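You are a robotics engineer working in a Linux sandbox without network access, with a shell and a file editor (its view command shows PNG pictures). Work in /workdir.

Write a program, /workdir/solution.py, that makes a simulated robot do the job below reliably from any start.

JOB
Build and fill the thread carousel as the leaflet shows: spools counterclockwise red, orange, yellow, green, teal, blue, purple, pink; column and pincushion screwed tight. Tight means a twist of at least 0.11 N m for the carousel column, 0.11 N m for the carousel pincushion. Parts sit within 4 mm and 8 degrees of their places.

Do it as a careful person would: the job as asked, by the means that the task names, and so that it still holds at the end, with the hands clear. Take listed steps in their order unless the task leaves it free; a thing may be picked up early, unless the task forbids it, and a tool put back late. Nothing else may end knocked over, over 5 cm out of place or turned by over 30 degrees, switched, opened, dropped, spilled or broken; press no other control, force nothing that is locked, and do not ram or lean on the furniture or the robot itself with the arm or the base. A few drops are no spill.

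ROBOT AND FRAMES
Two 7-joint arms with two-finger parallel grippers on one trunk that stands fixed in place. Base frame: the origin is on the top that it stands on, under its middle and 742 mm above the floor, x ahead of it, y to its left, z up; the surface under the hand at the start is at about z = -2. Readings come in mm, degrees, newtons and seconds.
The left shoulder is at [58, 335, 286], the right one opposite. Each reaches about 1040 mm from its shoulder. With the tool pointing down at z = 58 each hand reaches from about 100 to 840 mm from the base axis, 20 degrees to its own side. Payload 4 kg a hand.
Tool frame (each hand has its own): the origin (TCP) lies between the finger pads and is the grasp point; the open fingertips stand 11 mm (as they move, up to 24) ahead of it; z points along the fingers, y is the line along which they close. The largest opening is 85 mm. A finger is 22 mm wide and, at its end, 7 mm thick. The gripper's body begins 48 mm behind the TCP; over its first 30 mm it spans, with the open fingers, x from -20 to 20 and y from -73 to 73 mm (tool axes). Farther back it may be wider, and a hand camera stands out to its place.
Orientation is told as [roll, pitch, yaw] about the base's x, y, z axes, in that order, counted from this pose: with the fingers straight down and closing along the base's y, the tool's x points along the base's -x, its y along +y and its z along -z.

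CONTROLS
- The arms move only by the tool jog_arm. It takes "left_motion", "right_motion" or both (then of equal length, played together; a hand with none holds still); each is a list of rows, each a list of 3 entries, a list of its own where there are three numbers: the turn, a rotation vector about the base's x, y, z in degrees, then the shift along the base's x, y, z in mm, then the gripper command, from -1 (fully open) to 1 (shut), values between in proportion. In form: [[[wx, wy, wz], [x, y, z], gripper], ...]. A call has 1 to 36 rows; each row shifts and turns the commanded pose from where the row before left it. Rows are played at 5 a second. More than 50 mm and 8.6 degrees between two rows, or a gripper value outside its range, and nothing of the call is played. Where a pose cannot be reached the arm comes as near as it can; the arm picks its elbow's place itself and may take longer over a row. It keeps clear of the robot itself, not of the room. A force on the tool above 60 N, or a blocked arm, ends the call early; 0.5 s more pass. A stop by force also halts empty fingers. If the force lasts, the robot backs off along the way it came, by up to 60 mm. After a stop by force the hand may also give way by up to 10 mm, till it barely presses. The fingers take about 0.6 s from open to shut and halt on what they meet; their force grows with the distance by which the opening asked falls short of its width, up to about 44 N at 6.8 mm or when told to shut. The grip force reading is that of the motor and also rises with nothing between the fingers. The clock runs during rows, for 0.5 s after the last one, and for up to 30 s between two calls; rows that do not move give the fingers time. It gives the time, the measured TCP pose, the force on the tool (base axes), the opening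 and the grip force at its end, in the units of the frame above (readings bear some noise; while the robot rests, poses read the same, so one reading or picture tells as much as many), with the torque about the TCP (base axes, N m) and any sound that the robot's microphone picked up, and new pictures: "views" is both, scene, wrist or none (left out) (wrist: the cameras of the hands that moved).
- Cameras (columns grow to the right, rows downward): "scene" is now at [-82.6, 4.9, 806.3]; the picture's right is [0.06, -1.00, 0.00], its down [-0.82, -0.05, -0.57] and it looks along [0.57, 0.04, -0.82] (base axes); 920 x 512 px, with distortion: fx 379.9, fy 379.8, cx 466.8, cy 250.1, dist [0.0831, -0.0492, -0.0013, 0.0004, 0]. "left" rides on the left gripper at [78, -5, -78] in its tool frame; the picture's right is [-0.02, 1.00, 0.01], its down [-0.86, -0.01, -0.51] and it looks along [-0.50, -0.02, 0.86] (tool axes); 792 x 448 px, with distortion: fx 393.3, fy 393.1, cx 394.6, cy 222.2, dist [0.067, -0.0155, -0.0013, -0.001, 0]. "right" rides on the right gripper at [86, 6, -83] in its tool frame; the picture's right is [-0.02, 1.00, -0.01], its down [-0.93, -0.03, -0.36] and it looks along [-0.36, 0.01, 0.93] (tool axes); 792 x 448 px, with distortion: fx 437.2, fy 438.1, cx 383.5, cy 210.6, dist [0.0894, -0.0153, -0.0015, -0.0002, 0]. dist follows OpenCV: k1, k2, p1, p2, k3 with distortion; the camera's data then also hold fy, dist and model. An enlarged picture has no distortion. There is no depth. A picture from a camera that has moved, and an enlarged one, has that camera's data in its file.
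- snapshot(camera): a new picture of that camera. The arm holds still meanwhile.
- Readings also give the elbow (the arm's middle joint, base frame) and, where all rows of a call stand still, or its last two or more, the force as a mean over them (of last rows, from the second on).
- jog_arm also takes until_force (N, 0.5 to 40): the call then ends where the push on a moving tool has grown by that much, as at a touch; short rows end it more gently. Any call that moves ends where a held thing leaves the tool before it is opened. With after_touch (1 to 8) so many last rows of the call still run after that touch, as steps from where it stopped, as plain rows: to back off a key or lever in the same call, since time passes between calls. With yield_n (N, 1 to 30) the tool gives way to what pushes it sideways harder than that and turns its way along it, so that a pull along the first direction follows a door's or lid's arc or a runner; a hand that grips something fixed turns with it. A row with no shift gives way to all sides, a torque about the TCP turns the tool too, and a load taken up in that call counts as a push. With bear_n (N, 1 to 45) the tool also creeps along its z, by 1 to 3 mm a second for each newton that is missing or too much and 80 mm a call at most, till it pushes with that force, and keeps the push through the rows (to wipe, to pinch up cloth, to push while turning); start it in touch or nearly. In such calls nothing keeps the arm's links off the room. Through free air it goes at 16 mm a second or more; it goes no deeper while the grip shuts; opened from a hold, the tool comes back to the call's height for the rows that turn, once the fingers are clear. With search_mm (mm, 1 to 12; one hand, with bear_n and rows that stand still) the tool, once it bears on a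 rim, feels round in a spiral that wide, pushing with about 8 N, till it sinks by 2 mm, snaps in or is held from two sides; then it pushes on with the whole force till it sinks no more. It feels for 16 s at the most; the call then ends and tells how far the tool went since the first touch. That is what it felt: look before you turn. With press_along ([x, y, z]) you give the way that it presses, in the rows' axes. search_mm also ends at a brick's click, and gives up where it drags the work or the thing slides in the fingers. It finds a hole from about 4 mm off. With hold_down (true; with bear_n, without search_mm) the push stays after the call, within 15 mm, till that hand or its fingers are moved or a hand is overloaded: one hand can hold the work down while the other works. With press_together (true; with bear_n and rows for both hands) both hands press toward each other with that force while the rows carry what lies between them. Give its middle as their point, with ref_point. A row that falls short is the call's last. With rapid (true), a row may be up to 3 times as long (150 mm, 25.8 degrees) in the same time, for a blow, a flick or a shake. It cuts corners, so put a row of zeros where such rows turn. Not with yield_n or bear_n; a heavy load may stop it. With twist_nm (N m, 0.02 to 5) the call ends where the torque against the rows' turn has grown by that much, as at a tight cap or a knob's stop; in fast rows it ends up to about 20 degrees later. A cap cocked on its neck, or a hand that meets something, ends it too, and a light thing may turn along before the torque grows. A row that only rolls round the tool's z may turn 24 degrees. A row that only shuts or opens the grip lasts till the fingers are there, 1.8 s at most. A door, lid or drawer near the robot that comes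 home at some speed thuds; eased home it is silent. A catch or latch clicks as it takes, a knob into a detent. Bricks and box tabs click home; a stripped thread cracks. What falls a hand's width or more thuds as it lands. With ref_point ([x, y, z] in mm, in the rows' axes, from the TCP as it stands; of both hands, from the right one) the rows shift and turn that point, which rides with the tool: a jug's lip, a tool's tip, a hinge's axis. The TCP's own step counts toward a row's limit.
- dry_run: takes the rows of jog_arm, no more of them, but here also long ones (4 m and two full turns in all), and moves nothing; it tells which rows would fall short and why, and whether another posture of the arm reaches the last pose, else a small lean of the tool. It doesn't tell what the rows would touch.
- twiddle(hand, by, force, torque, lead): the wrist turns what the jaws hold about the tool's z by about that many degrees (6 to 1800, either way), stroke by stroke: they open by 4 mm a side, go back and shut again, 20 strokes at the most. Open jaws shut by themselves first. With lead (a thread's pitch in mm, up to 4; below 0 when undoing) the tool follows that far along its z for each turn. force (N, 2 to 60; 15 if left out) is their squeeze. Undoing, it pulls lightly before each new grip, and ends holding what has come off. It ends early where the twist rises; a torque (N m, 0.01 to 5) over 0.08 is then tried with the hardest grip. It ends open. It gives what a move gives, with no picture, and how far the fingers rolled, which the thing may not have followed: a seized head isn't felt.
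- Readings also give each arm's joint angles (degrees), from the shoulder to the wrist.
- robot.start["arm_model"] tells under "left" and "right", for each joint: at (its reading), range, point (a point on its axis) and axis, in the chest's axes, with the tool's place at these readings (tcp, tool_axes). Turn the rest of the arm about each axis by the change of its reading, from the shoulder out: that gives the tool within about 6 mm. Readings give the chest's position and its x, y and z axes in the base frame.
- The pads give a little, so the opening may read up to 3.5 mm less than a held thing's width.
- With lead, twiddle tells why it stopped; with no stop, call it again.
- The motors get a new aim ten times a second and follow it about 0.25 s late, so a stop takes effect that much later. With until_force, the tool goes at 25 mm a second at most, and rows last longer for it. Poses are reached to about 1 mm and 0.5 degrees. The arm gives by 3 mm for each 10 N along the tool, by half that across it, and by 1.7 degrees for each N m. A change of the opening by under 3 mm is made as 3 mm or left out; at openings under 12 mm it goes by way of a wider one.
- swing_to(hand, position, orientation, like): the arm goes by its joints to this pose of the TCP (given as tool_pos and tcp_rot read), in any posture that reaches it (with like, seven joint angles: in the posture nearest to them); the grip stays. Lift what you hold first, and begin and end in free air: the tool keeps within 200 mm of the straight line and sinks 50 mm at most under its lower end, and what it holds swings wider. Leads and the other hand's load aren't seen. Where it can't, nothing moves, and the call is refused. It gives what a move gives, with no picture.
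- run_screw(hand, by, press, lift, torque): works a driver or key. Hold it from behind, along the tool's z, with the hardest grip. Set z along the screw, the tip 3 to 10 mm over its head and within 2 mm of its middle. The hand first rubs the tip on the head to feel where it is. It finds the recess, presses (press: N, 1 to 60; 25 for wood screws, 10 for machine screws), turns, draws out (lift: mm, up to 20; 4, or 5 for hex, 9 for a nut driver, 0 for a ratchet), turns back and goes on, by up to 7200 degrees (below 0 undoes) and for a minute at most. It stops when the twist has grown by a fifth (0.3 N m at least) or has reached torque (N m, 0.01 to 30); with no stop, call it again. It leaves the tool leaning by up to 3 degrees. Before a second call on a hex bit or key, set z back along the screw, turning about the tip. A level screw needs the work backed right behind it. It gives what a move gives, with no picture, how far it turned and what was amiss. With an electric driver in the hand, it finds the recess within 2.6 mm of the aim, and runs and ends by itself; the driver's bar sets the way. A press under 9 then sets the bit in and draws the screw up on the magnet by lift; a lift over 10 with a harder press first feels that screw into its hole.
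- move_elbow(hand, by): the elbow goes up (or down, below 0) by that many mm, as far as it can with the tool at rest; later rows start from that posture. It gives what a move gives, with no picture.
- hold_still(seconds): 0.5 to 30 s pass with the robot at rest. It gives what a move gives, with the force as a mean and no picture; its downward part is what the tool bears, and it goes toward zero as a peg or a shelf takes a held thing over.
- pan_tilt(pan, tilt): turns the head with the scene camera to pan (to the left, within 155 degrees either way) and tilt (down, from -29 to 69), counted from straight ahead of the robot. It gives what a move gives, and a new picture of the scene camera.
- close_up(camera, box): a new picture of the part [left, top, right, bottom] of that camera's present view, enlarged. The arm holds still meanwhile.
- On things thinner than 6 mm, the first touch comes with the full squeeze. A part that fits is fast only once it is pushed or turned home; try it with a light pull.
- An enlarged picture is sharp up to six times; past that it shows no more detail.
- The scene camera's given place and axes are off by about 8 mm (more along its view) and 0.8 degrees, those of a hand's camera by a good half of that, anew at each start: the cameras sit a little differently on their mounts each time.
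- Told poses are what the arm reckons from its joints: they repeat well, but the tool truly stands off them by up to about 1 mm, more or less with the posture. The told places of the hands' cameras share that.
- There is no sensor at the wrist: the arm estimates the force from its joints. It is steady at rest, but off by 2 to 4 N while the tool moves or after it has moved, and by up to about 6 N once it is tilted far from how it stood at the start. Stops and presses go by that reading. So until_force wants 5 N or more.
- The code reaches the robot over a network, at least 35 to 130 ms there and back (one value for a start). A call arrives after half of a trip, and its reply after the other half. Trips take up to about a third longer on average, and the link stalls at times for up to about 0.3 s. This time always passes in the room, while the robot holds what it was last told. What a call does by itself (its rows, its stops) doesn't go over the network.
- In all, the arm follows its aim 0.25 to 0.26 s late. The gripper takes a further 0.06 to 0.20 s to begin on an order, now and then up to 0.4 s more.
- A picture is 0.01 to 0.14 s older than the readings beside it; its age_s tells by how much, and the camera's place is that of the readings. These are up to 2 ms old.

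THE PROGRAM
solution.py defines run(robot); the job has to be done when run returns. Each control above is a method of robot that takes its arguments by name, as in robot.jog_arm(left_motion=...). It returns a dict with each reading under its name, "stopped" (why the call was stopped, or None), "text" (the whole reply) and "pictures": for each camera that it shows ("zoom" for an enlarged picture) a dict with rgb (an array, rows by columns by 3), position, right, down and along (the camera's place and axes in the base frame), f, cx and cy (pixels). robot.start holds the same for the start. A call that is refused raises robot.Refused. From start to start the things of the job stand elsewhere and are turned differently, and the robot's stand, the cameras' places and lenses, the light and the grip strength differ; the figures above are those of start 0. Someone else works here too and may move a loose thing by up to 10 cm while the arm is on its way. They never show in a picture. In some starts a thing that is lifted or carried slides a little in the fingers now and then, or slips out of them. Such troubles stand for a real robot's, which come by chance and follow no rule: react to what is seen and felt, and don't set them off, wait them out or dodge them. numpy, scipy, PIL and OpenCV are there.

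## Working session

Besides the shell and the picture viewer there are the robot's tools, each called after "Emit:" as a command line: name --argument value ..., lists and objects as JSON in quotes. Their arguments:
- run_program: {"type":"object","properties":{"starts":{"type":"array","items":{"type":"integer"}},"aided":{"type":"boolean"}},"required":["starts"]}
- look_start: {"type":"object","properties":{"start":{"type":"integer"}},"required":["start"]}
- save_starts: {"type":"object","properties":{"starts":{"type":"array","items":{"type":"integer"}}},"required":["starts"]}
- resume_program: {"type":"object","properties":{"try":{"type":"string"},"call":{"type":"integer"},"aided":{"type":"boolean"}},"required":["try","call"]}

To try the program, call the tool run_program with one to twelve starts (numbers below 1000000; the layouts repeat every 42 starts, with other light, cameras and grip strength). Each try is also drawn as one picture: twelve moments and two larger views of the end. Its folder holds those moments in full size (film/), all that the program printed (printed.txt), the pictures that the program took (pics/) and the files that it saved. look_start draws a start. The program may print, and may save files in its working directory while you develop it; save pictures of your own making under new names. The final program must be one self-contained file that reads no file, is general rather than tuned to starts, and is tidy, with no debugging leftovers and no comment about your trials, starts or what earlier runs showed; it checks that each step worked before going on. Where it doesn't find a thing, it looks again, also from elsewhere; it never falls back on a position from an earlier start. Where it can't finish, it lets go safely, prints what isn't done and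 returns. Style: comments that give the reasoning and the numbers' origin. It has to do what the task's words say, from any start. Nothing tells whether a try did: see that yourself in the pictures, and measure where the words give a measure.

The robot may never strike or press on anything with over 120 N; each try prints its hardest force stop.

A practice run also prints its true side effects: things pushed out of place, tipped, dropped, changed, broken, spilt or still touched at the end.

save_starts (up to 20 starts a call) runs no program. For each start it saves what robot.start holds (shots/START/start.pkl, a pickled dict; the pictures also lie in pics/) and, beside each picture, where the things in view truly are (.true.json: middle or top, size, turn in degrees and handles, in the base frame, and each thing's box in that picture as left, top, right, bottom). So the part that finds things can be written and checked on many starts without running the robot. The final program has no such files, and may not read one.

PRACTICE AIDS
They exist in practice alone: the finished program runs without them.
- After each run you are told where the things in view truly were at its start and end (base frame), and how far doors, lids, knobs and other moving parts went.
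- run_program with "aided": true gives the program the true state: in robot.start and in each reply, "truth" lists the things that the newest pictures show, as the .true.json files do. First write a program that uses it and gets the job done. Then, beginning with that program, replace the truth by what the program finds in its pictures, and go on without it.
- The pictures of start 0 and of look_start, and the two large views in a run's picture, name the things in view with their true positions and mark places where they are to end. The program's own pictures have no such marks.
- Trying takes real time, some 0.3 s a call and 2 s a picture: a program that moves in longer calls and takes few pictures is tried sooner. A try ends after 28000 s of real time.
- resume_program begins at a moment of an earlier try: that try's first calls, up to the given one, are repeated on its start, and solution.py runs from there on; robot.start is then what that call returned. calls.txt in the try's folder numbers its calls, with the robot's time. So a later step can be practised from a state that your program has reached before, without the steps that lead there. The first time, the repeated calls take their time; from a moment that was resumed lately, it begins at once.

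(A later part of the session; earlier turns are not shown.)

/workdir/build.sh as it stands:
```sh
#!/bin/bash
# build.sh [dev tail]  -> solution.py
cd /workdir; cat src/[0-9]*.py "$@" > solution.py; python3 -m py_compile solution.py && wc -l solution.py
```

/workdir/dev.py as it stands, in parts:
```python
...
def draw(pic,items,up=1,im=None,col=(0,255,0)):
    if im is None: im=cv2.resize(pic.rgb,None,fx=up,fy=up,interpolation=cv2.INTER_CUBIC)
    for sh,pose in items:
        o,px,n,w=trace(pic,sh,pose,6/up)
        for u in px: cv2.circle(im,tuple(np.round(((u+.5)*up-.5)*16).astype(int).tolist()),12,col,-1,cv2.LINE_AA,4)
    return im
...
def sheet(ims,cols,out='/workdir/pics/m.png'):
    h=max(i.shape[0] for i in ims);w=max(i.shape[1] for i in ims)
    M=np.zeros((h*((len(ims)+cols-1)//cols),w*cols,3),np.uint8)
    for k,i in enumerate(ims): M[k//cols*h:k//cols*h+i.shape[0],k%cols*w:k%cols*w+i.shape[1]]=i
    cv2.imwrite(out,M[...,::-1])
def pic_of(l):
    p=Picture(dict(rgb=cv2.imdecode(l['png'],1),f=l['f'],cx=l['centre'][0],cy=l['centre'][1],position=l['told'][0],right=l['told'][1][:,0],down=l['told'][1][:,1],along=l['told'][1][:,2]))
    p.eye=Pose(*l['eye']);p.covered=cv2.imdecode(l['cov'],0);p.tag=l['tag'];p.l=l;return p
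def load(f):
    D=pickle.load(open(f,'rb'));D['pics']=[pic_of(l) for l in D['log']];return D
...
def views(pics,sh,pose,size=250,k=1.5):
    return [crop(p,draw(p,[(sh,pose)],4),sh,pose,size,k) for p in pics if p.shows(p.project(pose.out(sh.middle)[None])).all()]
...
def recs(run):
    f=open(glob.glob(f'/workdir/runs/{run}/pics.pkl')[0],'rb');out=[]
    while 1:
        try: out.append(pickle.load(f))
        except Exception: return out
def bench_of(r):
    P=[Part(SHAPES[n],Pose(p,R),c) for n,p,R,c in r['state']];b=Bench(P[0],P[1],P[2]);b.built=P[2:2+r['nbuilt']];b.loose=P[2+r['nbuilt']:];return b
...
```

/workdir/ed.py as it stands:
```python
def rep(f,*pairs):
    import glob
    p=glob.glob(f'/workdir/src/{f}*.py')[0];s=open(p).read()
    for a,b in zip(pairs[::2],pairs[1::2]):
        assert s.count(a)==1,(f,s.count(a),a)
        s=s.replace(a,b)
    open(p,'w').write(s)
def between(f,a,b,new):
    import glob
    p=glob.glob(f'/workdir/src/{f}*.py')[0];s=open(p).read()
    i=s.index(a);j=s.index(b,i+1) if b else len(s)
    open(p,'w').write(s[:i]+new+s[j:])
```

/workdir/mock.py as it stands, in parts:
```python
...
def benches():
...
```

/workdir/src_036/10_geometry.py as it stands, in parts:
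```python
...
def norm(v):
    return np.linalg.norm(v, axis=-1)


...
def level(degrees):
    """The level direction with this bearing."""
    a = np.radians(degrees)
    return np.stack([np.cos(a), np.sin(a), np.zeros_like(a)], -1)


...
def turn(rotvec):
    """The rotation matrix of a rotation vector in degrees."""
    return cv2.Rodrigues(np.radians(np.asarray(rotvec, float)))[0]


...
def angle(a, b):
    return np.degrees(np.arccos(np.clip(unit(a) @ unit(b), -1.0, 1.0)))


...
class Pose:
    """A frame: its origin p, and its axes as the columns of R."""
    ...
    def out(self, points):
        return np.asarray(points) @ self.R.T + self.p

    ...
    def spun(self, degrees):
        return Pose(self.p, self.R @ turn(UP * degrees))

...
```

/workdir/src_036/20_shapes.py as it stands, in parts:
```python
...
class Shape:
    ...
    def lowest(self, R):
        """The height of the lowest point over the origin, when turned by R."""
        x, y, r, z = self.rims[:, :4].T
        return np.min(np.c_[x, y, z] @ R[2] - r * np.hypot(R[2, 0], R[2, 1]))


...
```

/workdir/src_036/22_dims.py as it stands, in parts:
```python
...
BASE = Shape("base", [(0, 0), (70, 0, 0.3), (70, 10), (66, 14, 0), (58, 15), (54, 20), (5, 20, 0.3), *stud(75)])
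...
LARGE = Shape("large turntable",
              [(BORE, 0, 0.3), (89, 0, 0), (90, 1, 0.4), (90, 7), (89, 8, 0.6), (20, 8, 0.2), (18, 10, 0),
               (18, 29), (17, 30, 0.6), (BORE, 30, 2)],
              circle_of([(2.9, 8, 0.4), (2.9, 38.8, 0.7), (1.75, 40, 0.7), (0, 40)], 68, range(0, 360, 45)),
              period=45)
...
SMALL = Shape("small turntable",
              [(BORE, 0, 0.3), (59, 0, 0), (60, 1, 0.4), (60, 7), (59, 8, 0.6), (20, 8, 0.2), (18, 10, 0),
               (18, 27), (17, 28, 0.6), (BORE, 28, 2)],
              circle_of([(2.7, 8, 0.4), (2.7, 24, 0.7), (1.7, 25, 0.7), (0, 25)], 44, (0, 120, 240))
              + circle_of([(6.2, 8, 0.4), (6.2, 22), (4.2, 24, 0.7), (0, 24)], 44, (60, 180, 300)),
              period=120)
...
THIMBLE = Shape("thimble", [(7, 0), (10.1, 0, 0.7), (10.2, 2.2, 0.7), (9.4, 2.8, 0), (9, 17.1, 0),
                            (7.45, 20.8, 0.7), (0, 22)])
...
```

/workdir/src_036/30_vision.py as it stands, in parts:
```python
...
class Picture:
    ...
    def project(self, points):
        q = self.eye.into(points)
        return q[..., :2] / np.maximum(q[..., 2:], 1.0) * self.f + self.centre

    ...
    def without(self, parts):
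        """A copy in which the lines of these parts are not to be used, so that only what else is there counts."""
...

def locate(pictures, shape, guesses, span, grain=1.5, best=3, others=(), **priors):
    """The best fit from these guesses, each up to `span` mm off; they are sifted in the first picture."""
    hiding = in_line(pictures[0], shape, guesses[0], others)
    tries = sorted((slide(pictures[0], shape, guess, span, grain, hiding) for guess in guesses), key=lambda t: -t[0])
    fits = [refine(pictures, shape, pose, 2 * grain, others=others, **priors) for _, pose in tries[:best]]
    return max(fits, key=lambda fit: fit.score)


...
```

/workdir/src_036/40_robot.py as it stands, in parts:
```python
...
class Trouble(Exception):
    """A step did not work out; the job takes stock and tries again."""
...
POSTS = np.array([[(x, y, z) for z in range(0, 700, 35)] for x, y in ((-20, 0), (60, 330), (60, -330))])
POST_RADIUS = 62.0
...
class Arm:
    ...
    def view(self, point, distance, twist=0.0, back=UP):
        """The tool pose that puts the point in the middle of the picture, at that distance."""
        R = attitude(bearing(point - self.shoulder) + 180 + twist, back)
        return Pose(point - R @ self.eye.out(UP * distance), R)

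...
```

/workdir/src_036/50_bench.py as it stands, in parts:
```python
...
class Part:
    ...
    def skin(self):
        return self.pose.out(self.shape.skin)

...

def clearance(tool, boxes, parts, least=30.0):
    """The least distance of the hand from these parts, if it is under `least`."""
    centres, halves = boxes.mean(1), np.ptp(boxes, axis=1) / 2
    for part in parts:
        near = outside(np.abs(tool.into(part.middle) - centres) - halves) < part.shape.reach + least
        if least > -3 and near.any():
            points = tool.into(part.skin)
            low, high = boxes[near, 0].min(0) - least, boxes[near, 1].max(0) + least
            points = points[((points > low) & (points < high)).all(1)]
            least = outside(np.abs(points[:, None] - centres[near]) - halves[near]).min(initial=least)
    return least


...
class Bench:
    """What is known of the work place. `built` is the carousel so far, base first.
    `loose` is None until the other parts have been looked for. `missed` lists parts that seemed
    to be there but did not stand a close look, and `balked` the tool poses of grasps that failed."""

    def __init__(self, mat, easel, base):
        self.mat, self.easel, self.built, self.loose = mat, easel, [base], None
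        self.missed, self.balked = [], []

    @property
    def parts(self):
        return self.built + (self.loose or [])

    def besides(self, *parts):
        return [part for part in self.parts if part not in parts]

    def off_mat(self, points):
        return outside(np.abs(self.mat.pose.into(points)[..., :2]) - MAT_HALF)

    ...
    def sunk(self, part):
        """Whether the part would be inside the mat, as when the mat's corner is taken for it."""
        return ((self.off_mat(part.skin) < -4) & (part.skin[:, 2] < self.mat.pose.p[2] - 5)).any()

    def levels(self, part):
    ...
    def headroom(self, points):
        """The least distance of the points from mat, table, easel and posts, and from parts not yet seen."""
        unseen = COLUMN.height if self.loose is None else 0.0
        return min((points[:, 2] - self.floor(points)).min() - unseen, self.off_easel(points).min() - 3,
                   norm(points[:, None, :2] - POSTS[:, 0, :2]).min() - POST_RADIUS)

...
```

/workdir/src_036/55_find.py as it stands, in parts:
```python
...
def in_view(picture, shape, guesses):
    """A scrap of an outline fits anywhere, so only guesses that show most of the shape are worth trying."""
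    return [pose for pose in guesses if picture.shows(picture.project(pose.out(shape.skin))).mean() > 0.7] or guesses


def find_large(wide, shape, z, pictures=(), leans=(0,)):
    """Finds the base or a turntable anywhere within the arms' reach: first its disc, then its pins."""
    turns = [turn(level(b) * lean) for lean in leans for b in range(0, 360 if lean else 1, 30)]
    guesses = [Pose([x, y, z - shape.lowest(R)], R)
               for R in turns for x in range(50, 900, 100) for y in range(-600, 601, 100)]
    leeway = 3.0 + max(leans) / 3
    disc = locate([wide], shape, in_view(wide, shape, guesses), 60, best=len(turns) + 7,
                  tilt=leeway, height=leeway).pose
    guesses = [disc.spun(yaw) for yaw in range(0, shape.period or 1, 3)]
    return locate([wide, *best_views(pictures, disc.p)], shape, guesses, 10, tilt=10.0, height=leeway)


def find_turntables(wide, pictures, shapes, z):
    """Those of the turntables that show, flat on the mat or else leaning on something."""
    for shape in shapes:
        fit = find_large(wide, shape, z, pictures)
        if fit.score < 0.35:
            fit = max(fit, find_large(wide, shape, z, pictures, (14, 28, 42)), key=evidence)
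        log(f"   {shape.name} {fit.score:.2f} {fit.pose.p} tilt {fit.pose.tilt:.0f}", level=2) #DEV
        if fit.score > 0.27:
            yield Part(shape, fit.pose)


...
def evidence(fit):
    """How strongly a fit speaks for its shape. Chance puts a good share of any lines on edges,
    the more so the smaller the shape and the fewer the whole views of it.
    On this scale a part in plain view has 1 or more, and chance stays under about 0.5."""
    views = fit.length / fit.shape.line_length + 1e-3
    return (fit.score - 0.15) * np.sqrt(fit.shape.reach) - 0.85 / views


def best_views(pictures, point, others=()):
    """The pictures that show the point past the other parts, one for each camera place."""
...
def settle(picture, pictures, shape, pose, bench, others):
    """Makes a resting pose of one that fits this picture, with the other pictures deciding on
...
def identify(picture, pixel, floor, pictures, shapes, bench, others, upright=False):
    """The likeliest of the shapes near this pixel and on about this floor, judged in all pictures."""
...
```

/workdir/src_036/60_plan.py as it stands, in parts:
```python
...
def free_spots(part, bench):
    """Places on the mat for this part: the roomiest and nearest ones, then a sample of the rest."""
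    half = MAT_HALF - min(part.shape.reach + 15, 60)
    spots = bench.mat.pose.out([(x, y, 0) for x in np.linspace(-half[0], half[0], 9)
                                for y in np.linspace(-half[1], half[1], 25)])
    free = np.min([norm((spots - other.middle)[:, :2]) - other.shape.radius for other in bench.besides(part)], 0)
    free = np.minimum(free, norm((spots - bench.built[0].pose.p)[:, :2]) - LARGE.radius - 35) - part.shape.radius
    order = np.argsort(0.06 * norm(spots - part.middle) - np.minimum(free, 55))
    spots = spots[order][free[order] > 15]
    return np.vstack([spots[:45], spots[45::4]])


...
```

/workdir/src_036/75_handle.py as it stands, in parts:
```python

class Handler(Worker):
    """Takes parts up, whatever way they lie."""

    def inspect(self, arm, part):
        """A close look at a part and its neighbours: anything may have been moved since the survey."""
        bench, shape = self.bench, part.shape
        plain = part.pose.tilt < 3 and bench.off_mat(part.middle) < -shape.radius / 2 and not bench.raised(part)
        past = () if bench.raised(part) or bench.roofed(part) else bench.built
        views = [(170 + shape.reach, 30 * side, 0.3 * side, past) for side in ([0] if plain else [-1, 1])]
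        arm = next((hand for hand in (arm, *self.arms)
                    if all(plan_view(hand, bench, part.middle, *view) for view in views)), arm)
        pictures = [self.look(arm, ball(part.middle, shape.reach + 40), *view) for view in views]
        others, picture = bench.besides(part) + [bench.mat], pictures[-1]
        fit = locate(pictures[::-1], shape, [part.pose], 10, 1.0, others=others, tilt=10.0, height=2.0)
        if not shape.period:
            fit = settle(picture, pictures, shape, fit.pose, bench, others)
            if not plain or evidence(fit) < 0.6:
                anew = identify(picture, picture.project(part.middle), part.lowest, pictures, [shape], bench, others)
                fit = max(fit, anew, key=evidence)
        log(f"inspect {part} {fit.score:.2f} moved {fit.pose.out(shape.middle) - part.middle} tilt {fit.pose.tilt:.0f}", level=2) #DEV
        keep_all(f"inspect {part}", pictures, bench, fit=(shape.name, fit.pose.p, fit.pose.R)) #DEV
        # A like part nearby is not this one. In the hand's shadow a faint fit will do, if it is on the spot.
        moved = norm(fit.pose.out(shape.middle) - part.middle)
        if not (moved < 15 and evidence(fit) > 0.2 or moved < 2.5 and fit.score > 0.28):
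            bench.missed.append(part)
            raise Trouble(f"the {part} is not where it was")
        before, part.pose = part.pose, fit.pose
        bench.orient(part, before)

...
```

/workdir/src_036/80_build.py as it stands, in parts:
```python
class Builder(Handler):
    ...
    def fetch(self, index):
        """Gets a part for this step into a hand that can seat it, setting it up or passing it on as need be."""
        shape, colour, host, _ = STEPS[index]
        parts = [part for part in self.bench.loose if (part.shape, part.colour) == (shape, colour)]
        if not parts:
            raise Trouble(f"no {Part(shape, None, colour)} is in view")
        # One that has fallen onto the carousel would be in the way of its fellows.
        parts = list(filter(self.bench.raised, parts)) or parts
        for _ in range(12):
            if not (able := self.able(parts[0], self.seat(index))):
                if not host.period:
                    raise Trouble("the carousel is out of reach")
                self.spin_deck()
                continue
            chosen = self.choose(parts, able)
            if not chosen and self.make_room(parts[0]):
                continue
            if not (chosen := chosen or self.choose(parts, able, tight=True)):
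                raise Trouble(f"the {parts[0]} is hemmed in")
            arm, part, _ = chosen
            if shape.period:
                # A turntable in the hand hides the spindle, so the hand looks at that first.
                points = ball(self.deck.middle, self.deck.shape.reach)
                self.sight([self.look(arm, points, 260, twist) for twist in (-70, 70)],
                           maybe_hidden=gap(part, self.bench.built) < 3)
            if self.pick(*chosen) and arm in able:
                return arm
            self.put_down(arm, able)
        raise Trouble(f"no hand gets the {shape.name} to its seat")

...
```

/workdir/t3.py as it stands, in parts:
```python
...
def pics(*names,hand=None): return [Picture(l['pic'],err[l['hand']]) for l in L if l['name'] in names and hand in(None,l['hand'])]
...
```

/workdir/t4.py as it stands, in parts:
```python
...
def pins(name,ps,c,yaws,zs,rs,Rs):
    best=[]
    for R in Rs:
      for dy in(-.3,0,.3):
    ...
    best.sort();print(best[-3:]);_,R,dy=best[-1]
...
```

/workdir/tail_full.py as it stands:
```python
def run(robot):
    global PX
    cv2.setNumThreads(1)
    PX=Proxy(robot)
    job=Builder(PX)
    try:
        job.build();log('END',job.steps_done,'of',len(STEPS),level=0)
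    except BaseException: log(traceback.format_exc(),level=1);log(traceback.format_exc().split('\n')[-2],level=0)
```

View /workdir/pics/m.png

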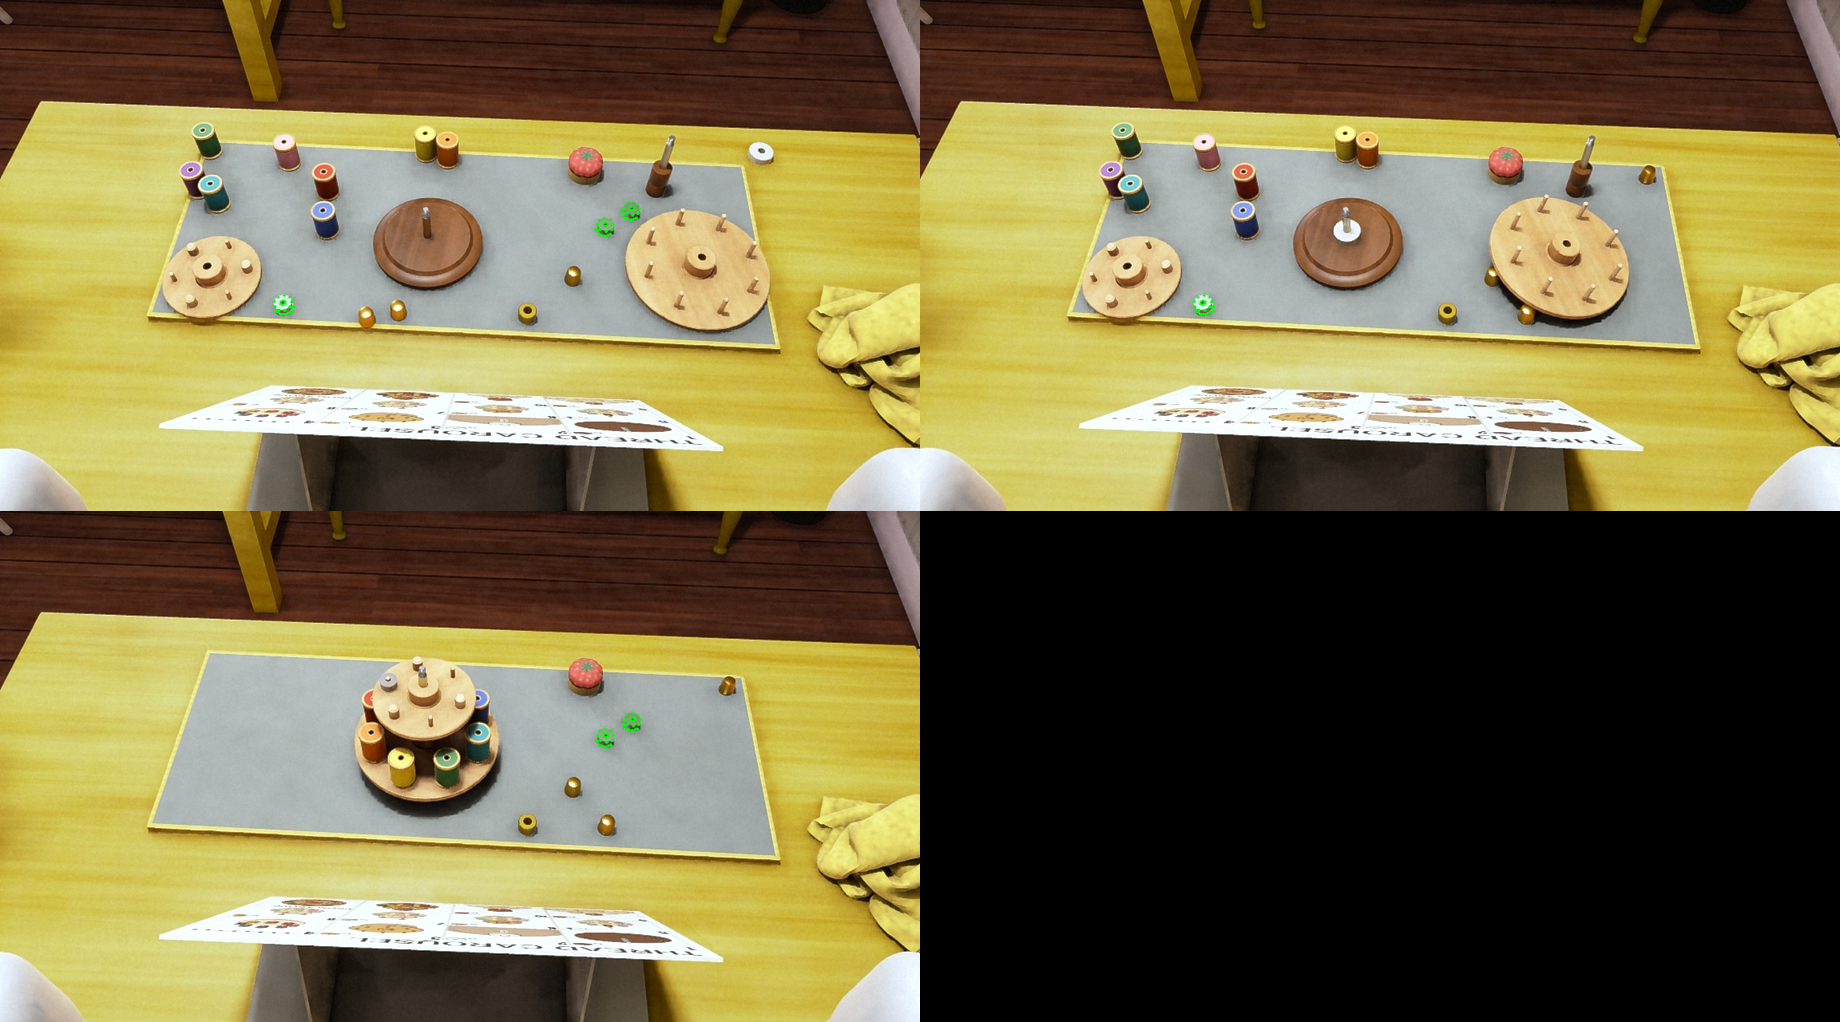

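```bash
cd /workdir && python3 - <<'E'
from ed import *
rep('75','''                anew = identify(picture, picture.project(part.middle), part.lowest, pictures, [shape], bench, others)
                fit = max(fit, anew, key=evidence)
''','''                bare = [view.without(bench.besides(part)) for view in pictures]
                anew = identify(bare[-1], picture.project(part.middle), part.lowest, bare, [shape], bench, others)
                if norm(anew.pose.out(shape.middle) - part.middle) < SAME_PLACE:
                    fit = max(fit, anew, key=evidence)
''',
'''        # A like part nearby is not this one. In the hand's shadow a faint fit will do, if it is on the spot.
''','''        # In the hand's shadow a faint fit will do, if it is on the spot.
''',
'if not (moved < 15 and','if not (moved < SAME_PLACE and',
'''class Handler(Worker):''','''SAME_PLACE = 15.0  # mm; less than any two like parts can stand apart


class Handler(Worker):''')
rep('30','''def locate(pictures, shape, guesses, span, grain=1.5, best=3, others=(), **priors):
    """The best fit from these guesses, each up to `span` mm off; they are sifted in the first picture."""
''','''def candidates(pictures, shape, guesses, span, grain=1.5, best=3, others=(), **priors):
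    """The `best` fits from these guesses, each up to `span` mm off; they are sifted in the first picture."""
''','''    return max(fits, key=lambda fit: fit.score)
''','''    return sorted(fits, key=lambda fit: -fit.score)


def locate(*search, **priors):
    return candidates(*search, **priors)[0]
''')
between('55','def find_large(','def find_turntables','''def find_large(wide, shape, z, pictures=(), leans=(0,)):
    """Finds the base or a turntable anywhere within the arms' reach. One disc looks much like another,
    so the three likeliest places are told apart by the pins."""
    turns = [turn(level(b) * lean) for lean in leans for b in range(0, 360 if lean else 1, 30)]
    guesses = [Pose([x, y, z - shape.lowest(R)], R)
               for R in turns for x in range(50, 900, 100) for y in range(-600, 601, 100)]
    leeway, fits = 3.0 + max(leans) / 3, []
    for disc in candidates([wide], shape, in_view(wide, shape, guesses), 60, best=len(turns) + 11,
                           tilt=leeway, height=leeway):
        if len(fits) < 3 and all(norm(disc.pose.p - fit.pose.p) > shape.radius for fit in fits):
            guesses = [disc.pose.spun(yaw) for yaw in range(0, shape.period or 1, 3)]
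            fits.append(locate([wide, *best_views(pictures, disc.pose.p)], shape, guesses, 10,
                               tilt=10.0, height=leeway))
    return max(fits, key=lambda fit: fit.score)


''')
rep('50','''        """Whether the part would be inside the mat, as when the mat's corner is taken for it."""
        return ((self.off_mat(part.skin) < -4) & (part.skin[:, 2] < self.mat.pose.p[2] - 5)).any()
''','''        """Whether the part would be inside the mat or the robot, as when a corner or a bolt is taken for it."""
        return (((self.off_mat(part.skin) < -4) & (part.skin[:, 2] < self.mat.pose.p[2] - 5)).any()
                or off_posts(part.skin).max() < 0)
''','''                   norm(points[:, None, :2] - POSTS[:, 0, :2]).min() - POST_RADIUS)''','''                   off_posts(points).min())''',
'''def clearance(tool''','''def off_posts(points):
    return norm(points[:, None, :2] - POSTS[:, 0, :2]).min(1) - POST_RADIUS


def clearance(tool''')
rep('60','''    order = np.argsort(0.06''','''    free = np.minimum(free, off_posts(spots) - 200)  # what a leaning hand takes up
    order = np.argsort(0.06''')
E
cat > t72.py <<'E'
from dev import *
R=[r for r in recs('037_start73') if r['tag']=='survey' and r['n'] in(516,)]
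r=R[0];b=bench_of(r);P=[pic_of(l) for l in r['pics']]
t=[p for p in b.loose if p.shape is THIMBLE][0]
print(off_posts(t.skin).min(),off_posts(t.skin).max())
sheet([draw(P[0],[(t.shape,t.pose)])]+views(P[1:],t.shape,t.pose,500,6),3)
E
OMP_NUM_THREADS=1 timeout 500 python3 t72.py
```

```text
-19.63414963365811 7.384432201318475
```

View /workdir/pics/m.png

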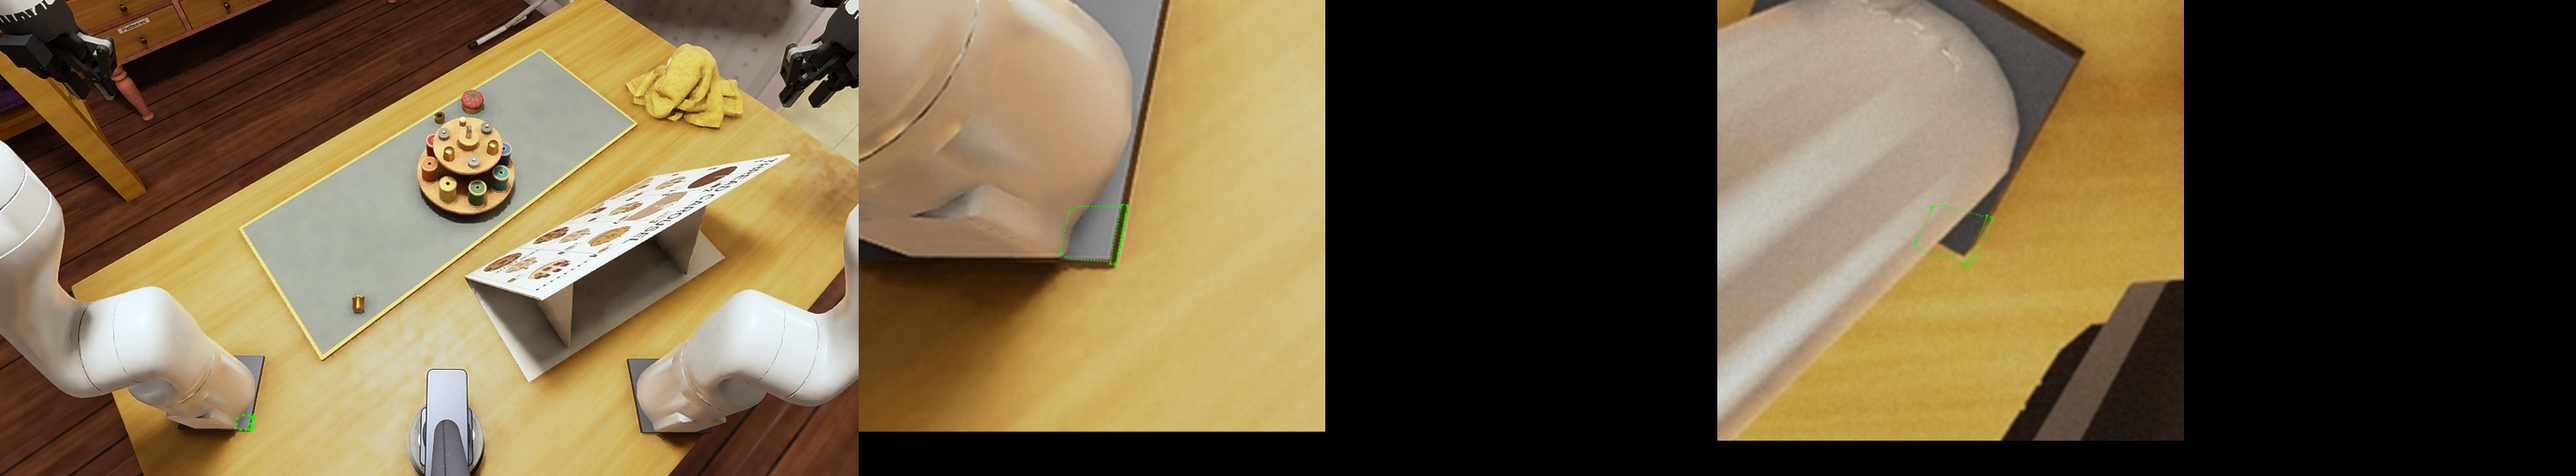

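```bash
cd /workdir && python3 - <<'E'
from ed import *
rep('50','off_posts(part.skin).max() < 0','off_posts(part.skin).min() < 0','as when a corner or a bolt is taken for it','as when one of their corners is taken for it',
'''to be there but did not stand a close look, and `balked` the tool poses of grasps that failed."""''','''to be there but did not stand or allow a close look, and `balked` the tool poses of grasps that failed."""''')
rep('80','''                raise Trouble(f"the {parts[0]} is hemmed in")
            arm''','''                self.bench.missed.append(parts[0])
                raise Trouble(f"the {parts[0]} is hemmed in")
            arm''')
E
cat > t73.py <<'E'
# offline: inspect variants on all recorded inspects where the fallback is used
from dev import *
import os
log=lambda *a,**k:None
def insp(pictures,bench,part,mask):
    shape=part.shape
    others, picture = bench.besides(part) + [bench.mat], pictures[-1]
    fit = locate(pictures[::-1], shape, [part.pose], 10, 1.0, others=others, tilt=10.0, height=2.0)
    fit = settle(picture, pictures, shape, fit.pose, bench, others)
    out=[fit]
    for mask in (0,1):
        bare=[v.without(bench.besides(part)) for v in pictures] if mask else pictures
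        out.append(identify(bare[-1], picture.project(part.middle), part.lowest, bare, [shape], bench, others))
    return out
for run in sys.argv[1:]:
  for d in sorted(glob.glob(f'runs/{run}_start*')):
    if not os.path.exists(d+'/pics.pkl'): continue
    for r in recs(d[5:]):
        if not r['tag'].startswith('inspect') or 'turntable' in r['tag'] or len(r['pics'])<2: continue
        b=bench_of(r);P=[pic_of(l) for l in r['pics']]
        c=[p for p in b.loose if str(p)==r['tag'][8:]]
        part=min(c,key=lambda p:norm(P[-1].project(p.middle)-P[-1].size/2))
        F=insp(P,b,part,1)
        e=[evidence(f) for f in F];m=[norm(f.pose.out(part.shape.middle)-F[0].pose.out(part.shape.middle)) for f in F];a=[angle(f.pose.axis,F[0].pose.axis) for f in F]
        if part.shape.reversible:a=[min(x,180-x) for x in a]
        if any(e[i]>e[0] and (m[i]>1 or a[i]>6) for i in(1,2)) or e[0]<.4 or e[2]<e[1]-.3:
            print(d[5:],r['n'],part,' | '.join(f'e{e[i]:.2f} d{m[i]:.1f} a{a[i]:.0f} t{F[i].pose.tilt:.0f}' for i in range(3)),flush=True)
E
export OMP_NUM_THREADS=1 OPENBLAS_NUM_THREADS=1; (timeout 570 python3 t73.py 037 034 > o1.txt 2>&1 &) ; timeout 570 python3 t73.py 030 031 > o2.txt 2>&1; sleep 5; cat o1.txt o2.txt
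```

```text
037_start37 136 red spool e2.50 d0.0 a0 t0 | e2.68 d49.0 a0 t0 | e2.50 d0.0 a0 t0
037_start37 231 red spool e2.50 d0.0 a0 t0 | e2.60 d48.8 a0 t0 | e2.50 d0.0 a0 t0
037_start37 325 red spool e2.48 d0.0 a0 t0 | e2.67 d48.9 a0 t0 | e2.48 d0.0 a0 t0
037_start37 420 red spool e2.52 d0.0 a0 t0 | e2.69 d49.0 a0 t0 | e2.51 d0.0 a0 t0
```

```bash
cd /workdir && cat > t74.py <<'E'
from dev import *
import os
log=lambda *a,**k:None
for run in sys.argv[1:]:
  for d in sorted(glob.glob(f'runs/{run}_start*')):
    if not os.path.exists(d+'/pics.pkl'): continue
    for r in recs(d[5:]):
        if r['tag']!='survey' or r['nbuilt']>12: continue
        b=bench_of(r);P=[pic_of(l) for l in r['pics'][:15]]
        t=time.time();z=b.mat.pose.p[2]
        shapes=[LARGE,SMALL][r['nbuilt']>2:]
        found=list(find_turntables(P[0],P[1:],shapes,z));out=[]
        for s in shapes:
            old=[p for p in b.loose if p.shape is s];new=[p for p in found if p.shape is s]
            out.append(f"{s.name[:5]} "+(f"{norm(old[0].pose.p-new[0].pose.p):.1f}" if old and new else f"OLD{len(old)} NEW{[p.pose.p.round() for p in new]}"))
        if r['nbuilt']==1:
            f=find_large(P[0],BASE,10.0);out.append(f"base {f.score:.2f} {norm((f.pose.p-b.built[0].pose.p)[:2]):.1f}")
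        print(d[5:],r['n'],*out,f'{time.time()-t:.0f}s',flush=True)
E
export OMP_NUM_THREADS=1 OPENBLAS_NUM_THREADS=1; (timeout 570 python3 t74.py 037 034 > o1.txt 2>&1 &) ; timeout 570 python3 t74.py 030 031 > o2.txt 2>&1; sleep 15; cat o1.txt o2.txt
```

```text
   large turntable 0.55 [ 606.61 -266.06    1.91] tilt 0
   small turntable 0.50 [227.08 231.02   2.3 ] tilt 0
037_start31 68 large 0.0 small 0.0 base 0.72 3.2 4s
   large turntable 0.56 [ 442.09 -296.15   10.3 ] tilt 0
   small turntable 0.55 [429.5  309.9    9.76] tilt 0
037_start33 64 large 0.0 small 0.0 base 0.73 0.7 5s
   large turntable 0.52 [ 451.61 -221.09   25.48] tilt 10
   small turntable 0.56 [429.33 309.86   9.98] tilt 0
037_start33 195 large 0.2 small 0.3 26s
   large turntable 0.55 [ 672.08 -278.4     8.87] tilt 0
   small turntable 0.52 [223.32 158.63   7.56] tilt 1
037_start34 87 large 0.3 small 0.3 base 0.64 0.5 3s
   large turntable 0.53 [ 425.06 -316.33    9.26] tilt 0
   small turntable 0.42 [509.93 360.84   3.52] tilt 6
037_start36 99 large 0.3 small OLD0 NEW[array([510., 361.,   4.])] base 0.73 0.3 3s
   large turntable 0.54 [ 425.05 -316.22    9.32] tilt 0
   small turntable 0.41 [510.   360.93   3.48] tilt 6
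037_start36 196 large 0.3 small OLD0 NEW[array([510., 361.,   3.])] 3s
   large turntable 0.54 [ 471.7  -290.33    9.38] tilt 0
   small turntable 0.40 [510.03 360.91   3.48] tilt 6
037_start36 284 large 0.2 small OLD0 NEW[array([510., 361.,   3.])] 2s
   small turntable 0.41 [509.89 360.97   3.61] tilt 6
037_start36 583 small 0.0 1s
   large turntable 0.55 [ 447.5  -277.35    8.39] tilt 0
   small turntable 0.48 [440.05 348.68   7.22] tilt 0
037_start37 65 large 0.0 small 0.0 base 0.73 0.6 3s
   small turntable 0.48 [440.15 348.73   7.11] tilt 0
037_start37 200 small 0.2 1s
   small turntable 0.49 [440.12 348.85   7.16] tilt 0
037_start37 227 small 0.0 1s
   small turntable 0.48 [440.16 348.74   7.05] tilt 0
037_start37 294 small 0.5 1s
   small turntable 0.49 [440.1  348.73   7.15] tilt 0
037_start37 321 small 0.0 1s
   small turntable 0.49 [440.18 348.84   7.  ] tilt 0
037_start37 389 small 0.5 1s
   small turntable 0.49 [440.2  348.86   7.01] tilt 0
037_start37 416 small 0.0 1s
   large turntable 0.55 [ 475.98 -276.65    8.09] tilt 0
   small turntable 0.51 [406.53 360.97   7.84] tilt 0
031_start20 62 large 0.0 small 0.0 base 0.67 0.4 5s
   large turntable 0.57 [ 440.79 -192.65    1.68] tilt 0
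   small turntable 0.55 [417.43 359.25   0.72] tilt 0
031_start21 62 large 0.0 small 0.0 base 0.65 4.1 4s
   small turntable 0.54 [417.52 359.26   0.6 ] tilt 0
031_start21 345 small 0.0 2s
   large turntable 0.55 [ 475.12 -347.48    8.79] tilt 0
   small turntable 0.52 [380.66 248.09   8.98] tilt 0
031_start22 63 large 0.0 small 0.0 base 0.69 1.1 5s
   large turntable 0.55 [ 478.46 -333.47    0.73] tilt 0
   small turntable 0.55 [419.03 223.51   0.09] tilt 0
031_start23 64 large 0.0 small 0.0 base 0.71 3.9 5s
   large turntable 0.57 [ 466.68 -224.5     3.04] tilt 0
   small turntable 0.56 [377.09 329.22   2.41] tilt 0
031_start24 64 large 0.0 small 0.0 base 0.71 2.4 5s
   large turntable 0.53 [ 479.19 -146.72    4.24] tilt 0
   small turntable 0.55 [362.34 400.33   3.56] tilt 0
031_start25 64 large 0.0 small 0.0 base 0.66 1.7 3s
   small turntable 0.55 [362.23 400.22   3.74] tilt 0
031_start25 180 small 0.0 1s
   large turntable 0.52 [ 469.51 -153.11    9.26] tilt 1
   small turntable 0.56 [378.57 400.97   7.63] tilt 0
031_start26 63 large 0.0 small 0.0 base 0.77 1.0 3s
   large turntable 0.57 [ 476.72 -328.46    8.43] tilt 0
   small turntable 0.53 [410.94 277.57   7.33] tilt 0
031_start27 64 large 0.0 small 0.0 base 0.72 0.3 3s
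   large turntable 0.51 [ 449.87 -257.19    6.95] tilt 0
   small turntable 0.45 [481.49 383.7    3.71] tilt 0
031_start29 64 large 0.0 small 0.0 base 0.73 1.2 3s
   small turntable 0.47 [481.54 383.79   3.67] tilt 0
031_start29 348 small 1.3 1s
   small turntable 0.47 [481.57 383.77   3.64] tilt 0
031_start29 375 small 0.0 1s
```

```bash
cd /workdir && sleep 30; grep -v "^   " o1.txt | tail -22; df -h /workdir | tail -1; ./build.sh devlib.py tail_full.py; export OMP_NUM_THREADS=1 OPENBLAS_NUM_THREADS=1; timeout 400 python3 mock.py '[3,4]' 2>&1 | tail -8
```

```text
037_start36 284 large 0.2 small OLD0 NEW[array([510., 361.,   3.])] 2s
037_start36 583 small 0.0 1s
037_start37 65 large 0.0 small 0.0 base 0.73 0.6 3s
037_start37 200 small 0.2 1s
037_start37 227 small 0.0 1s
037_start37 294 small 0.5 1s
037_start37 321 small 0.0 1s
037_start37 389 small 0.5 1s
037_start37 416 small 0.0 1s
037_start37 484 small 0.3 1s
037_start39 64 large 0.0 small 0.0 base 0.77 1.8 3s
037_start39 233 small 0.0 1s
037_start73 70 large 0.0 small 0.0 base 0.71 4.5 3s
037_start76 86 large 0.3 small 0.3 base 0.67 0.6 3s
034_start154 70 large 0.0 small 0.0 base 0.64 1.2 3s
034_start154 110 large 0.0 small 0.0 base 0.64 0.9 3s
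034_start196 69 large 0.0 small 0.0 base 0.65 0.8 3s
034_start196 170 small 0.0 1s
034_start28 70 large 0.0 small 0.0 base 0.65 1.2 3s
034_start28 139 large 0.0 small 0.0 2s
034_start59 63 large 0.0 small 0.0 base 0.67 0.8 3s
034_start60 65 large 0.0 small 0.0 base 0.75 2.1 3s
/dev/vda        252G   17G   65G  21% /
2141 solution.py
            ^^^^^^^^^^^^
AttributeError: 'Pic' object has no attribute 'without'

4 L4 mat[492.   1.] 6 base[453.  61.] done 13 calls 285 puts 2 spins 0 ridge=83 bend=27 nb=16 tw=86 far=38 near=339 65s TROUBLE 'Pic' object has no attribute 'without' | e "/workdir/src/75_handle.py", line 23, in inspect
    bare = [view.without(bench.besides(part)) for view in pictures]
            ^^^^^^^^^^^^
AttributeError: 'Pic' object has no attribute 'without'
```

```bash
cd /workdir && cat mock.py
```

```text
# kinematic mock of the whole job with perfect perception, on recorded benches under other stands
exec(open('dev.py').read())
import traceback,os
LOG=[]
def log(*a,**k): LOG.append(' '.join(map(str,a)))
def keep_all(*a,**k): pass
def checkpoint(*a): pass
START=pickle.load(open('shots/0/start.pkl','rb'))
class Fake:
    class Refused(Exception): pass
    def __init__(s):
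        s.start=START;s.r=dict(START);s.T={a:Pose(START[a+'_tool_pos'],DOWN) for a in('left','right')};s.n=0;s.worst={}
    def put(s,a):
        T=s.T[a];s.r[a+'_tool_pos']=T.p;s.r[a+'_tcp_rot']=Rotation.from_matrix(T.R@DOWN).as_euler('xyz',degrees=True)
        arm=J.arms[a=='right'];s.r[a+'_joint angles']=HOME_JOINTS;s.r[a+'_elbow']=arm.posture(T)[0];s.r.update(stopped=None,text='');s.n+=1;return s.r
    def jog_arm(s,left_motion=None,right_motion=None,**k):
        a='left' if left_motion else 'right';arm=J.arms[a=='right']
        for w,d,g in left_motion or right_motion:
            assert norm(np.array(w))<8.6 and norm(np.array(d))<50
            T=s.T[a]=Pose(s.T[a].p+d,turn(w)@s.T[a].R)
            e,wr,bend,tw=arm.posture(T)
            for key,v in dict(ridge=norm(np.linspace([arm.shoulder,e],[e,wr],15).reshape(-1,1,3)-arm.hurdles).min(initial=999),bend=bend,nb=117-bend,tw=175-abs(tw)*(s.n>4),far=735-norm(wr-arm.shoulder),near=norm(wr-arm.shoulder)).items(): s.worst[key]=min(s.worst.get(key,999),round(v))
        o=42.5*(1-g)
        if g==1:
            p=arm.load or min(W,key=lambda p:p.distance(T.p+T.axis*20));o=width_of(p.shape,T.inverse()@p.pose if not arm.load else arm.held)
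        s.r[a+'_opening']=o;s.r[a+'_torque']=[0,0,g==1];return s.put(a)
    def twiddle(s,hand,**k):
        s.T[hand]=s.T[hand].shifted(-UP*THREAD);return {**s.put(hand),'fingers rolled':1400,'stopped':'torque'}
    def pan_tilt(s,**k): return START
class Pic:
    told=Pose()
    def cover(s,*a): pass
    def project(s,p): return p
Part.margin=0
Camera.shoot=lambda s,p:Pic()
class F(Fit): pin_score=.5
def locate(P,shape,g,*a,**k): return F(shape,g[0],.6,1e4)
def refine(P,shape,pose,*a,**k): return F(shape,pose,.6,1e4)
def relocate(P,part,*a,**k): return F(part.shape,part.pose,.6,1e4)
def settle(p,P,shape,pose,*a): return F(shape,pose,.6,1e4)
def identify(p,px,fl,P,shapes,*a): return F(shapes[0],Pose())
def calibrate(*a): return Pose(),np.zeros(3),0
def find_large(w,shape,*a): return F(shape,[p for p in W if p.shape is shape][0].pose,.6,1e4)
def find_furniture(*a): return B.mat,B.easel
def find_flat(w,wire,g): return B.mat if wire is MAT else B.easel
def find_turntables(*a): return []
def find_parts(P,wanted,b,*a): return [p for p in W[1:] if p not in b.built]
def name_colours(*a): pass
_lg=Handler.let_go
def let_go(s,arm,o):
    p=arm.load;_lg(s,arm,o)
    if not s.bench.raised(p) and p.pose.tilt<50: p.pose=Pose([*p.middle[:2],s.bench.mat.pose.p[2]],turn(UP*bearing(p.pose.R[:,0])))
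Handler.let_go=let_go
def benches():
    if not os.path.exists('data/benches.pkl'):
        out={}
        for d in sorted(glob.glob('data/surveys/*.pkl')+glob.glob('runs/03*/pics.pkl')):
            try:
                f=open(d,'rb');r=pickle.load(f)
                while r['tag']!='survey': r=pickle.load(f)
            except Exception: continue
            if r['nbuilt']==1 and len(r['state'])==23: out[int(d.split('start')[1].replace('/','_').split('_')[0])%42]=dict(state=r['state'],nbuilt=1)
        pickle.dump(out,open('data/benches.pkl','wb'))
    return pickle.load(open('data/benches.pkl','rb'))
BS=benches()
def sim(seed,most=60):
    global J,W,B
    rng=np.random.default_rng(seed);LOG.clear()
    while 1:
        k=seed if seed in BS else rng.choice(list(BS));B=bench_of(BS[k]);m=B.mat.pose
        if seed in BS: break
        M=Pose([rng.uniform(350,650),rng.uniform(-200,200),m.p[2]],turn(UP*rng.uniform(-most,most)))@m.inverse()
        for p in [B.mat,B.easel]+B.parts: p.pose=M@p.pose
        feet=np.array([[58,335],[58,-335],[-20,0]]);C=np.array([p.middle[:2] for p in B.parts]);R=np.array([p.shape.radius for p in B.parts])
        if norm(B.easel.skin[:,None,:2]-feet).min()>85 and (norm(C[:,None]-feet).min(1)-R).min()>90 and norm(C[:,None]-feet[:2]).min(1).max()<775: break
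    W=list(B.parts);r=Fake();J=None;J=Builder(r);J.patience=1;t=time.time()
    import io,contextlib
    with contextlib.redirect_stdout(io.StringIO()): J.build()
    odd=[l[-200:] for l in LOG if l.startswith(('TROUBLE','Error','PARK'))]
    return f'{seed} L{k} mat{B.mat.pose.p[:2].round()} {bearing(B.mat.pose.R[:,0]):.0f} base{W[0].pose.p[:2].round()} done {J.steps_done} calls {r.n} puts {sum(l.startswith("put down") for l in LOG)} spins {sum(l.startswith("SPIN") for l in LOG)} {" ".join(f"{k}={v}" for k,v in r.worst.items())} {time.time()-t:.0f}s '+' | '.join(dict.fromkeys(odd))
if __name__=='__main__':
    import multiprocessing as mp
    with mp.Pool(2) as pool:
        for l in pool.imap(sim,eval(sys.argv[1])): print(l,flush=True)
```

```bash
cd /workdir && sed -i 's/    def cover(s,\*a): pass/    def cover(s,*a): pass\n    def without(s,*a): return s/' mock.py && export OMP_NUM_THREADS=1 OPENBLAS_NUM_THREADS=1; python3 - <<'E'
import pickle,glob
out=pickle.load(open('data/benches.pkl','rb'))
for d in sorted(glob.glob('runs/03*/pics.pkl')):
    try:
        f=open(d,'rb');r=pickle.load(f)
        while r['tag']!='survey': r=pickle.load(f)
    except Exception: continue
    if r['nbuilt']==1 and len(r['state'])==23: out[int(d.split('start')[1].replace('/','_').split('_')[0])%42]=dict(state=r['state'],nbuilt=1)
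pickle.dump(out,open('data/benches.pkl','wb'));print(sorted(out))
E
timeout 560 python3 mock.py '[31,34,28,37,3,4]' 2>&1 | tail -8
```

```text
[0, 1, 2, 3, 4, 5, 6, 7, 8, 9, 10, 11, 12, 13, 14, 15, 16, 17, 18, 19, 20, 21, 22, 23, 24, 25, 26, 27, 28, 29, 31, 33, 34, 37, 39]
31 L31 mat[461. -12.] 39 base[437. -35.] done 20 calls 399 puts 6 spins 0 ridge=89 bend=19 nb=25 tw=59 far=26 near=298 93s 
34 L34 mat[517. -54.] 44 base[467. -97.] done 20 calls 407 puts 7 spins 0 ridge=69 bend=33 nb=18 tw=34 far=17 near=345 108s 
28 L28 mat[470. -10.] 38 base[398. -55.] done 20 calls 394 puts 5 spins 0 ridge=73 bend=23 nb=22 tw=36 far=17 near=304 88s 
37 L37 mat[502. -22.] 0 base[520.  13.] done 20 calls 398 puts 6 spins 0 ridge=77 bend=25 nb=12 tw=24 far=19 near=361 93s 
3 L3 mat[491.  89.] 4 base[502.  80.] done 20 calls 367 puts 3 spins 0 ridge=82 bend=19 nb=26 tw=64 far=34 near=317 77s 
4 L4 mat[492.   1.] 6 base[453.  61.] done 20 calls 381 puts 4 spins 0 ridge=83 bend=20 nb=16 tw=29 far=17 near=246 85s 
```

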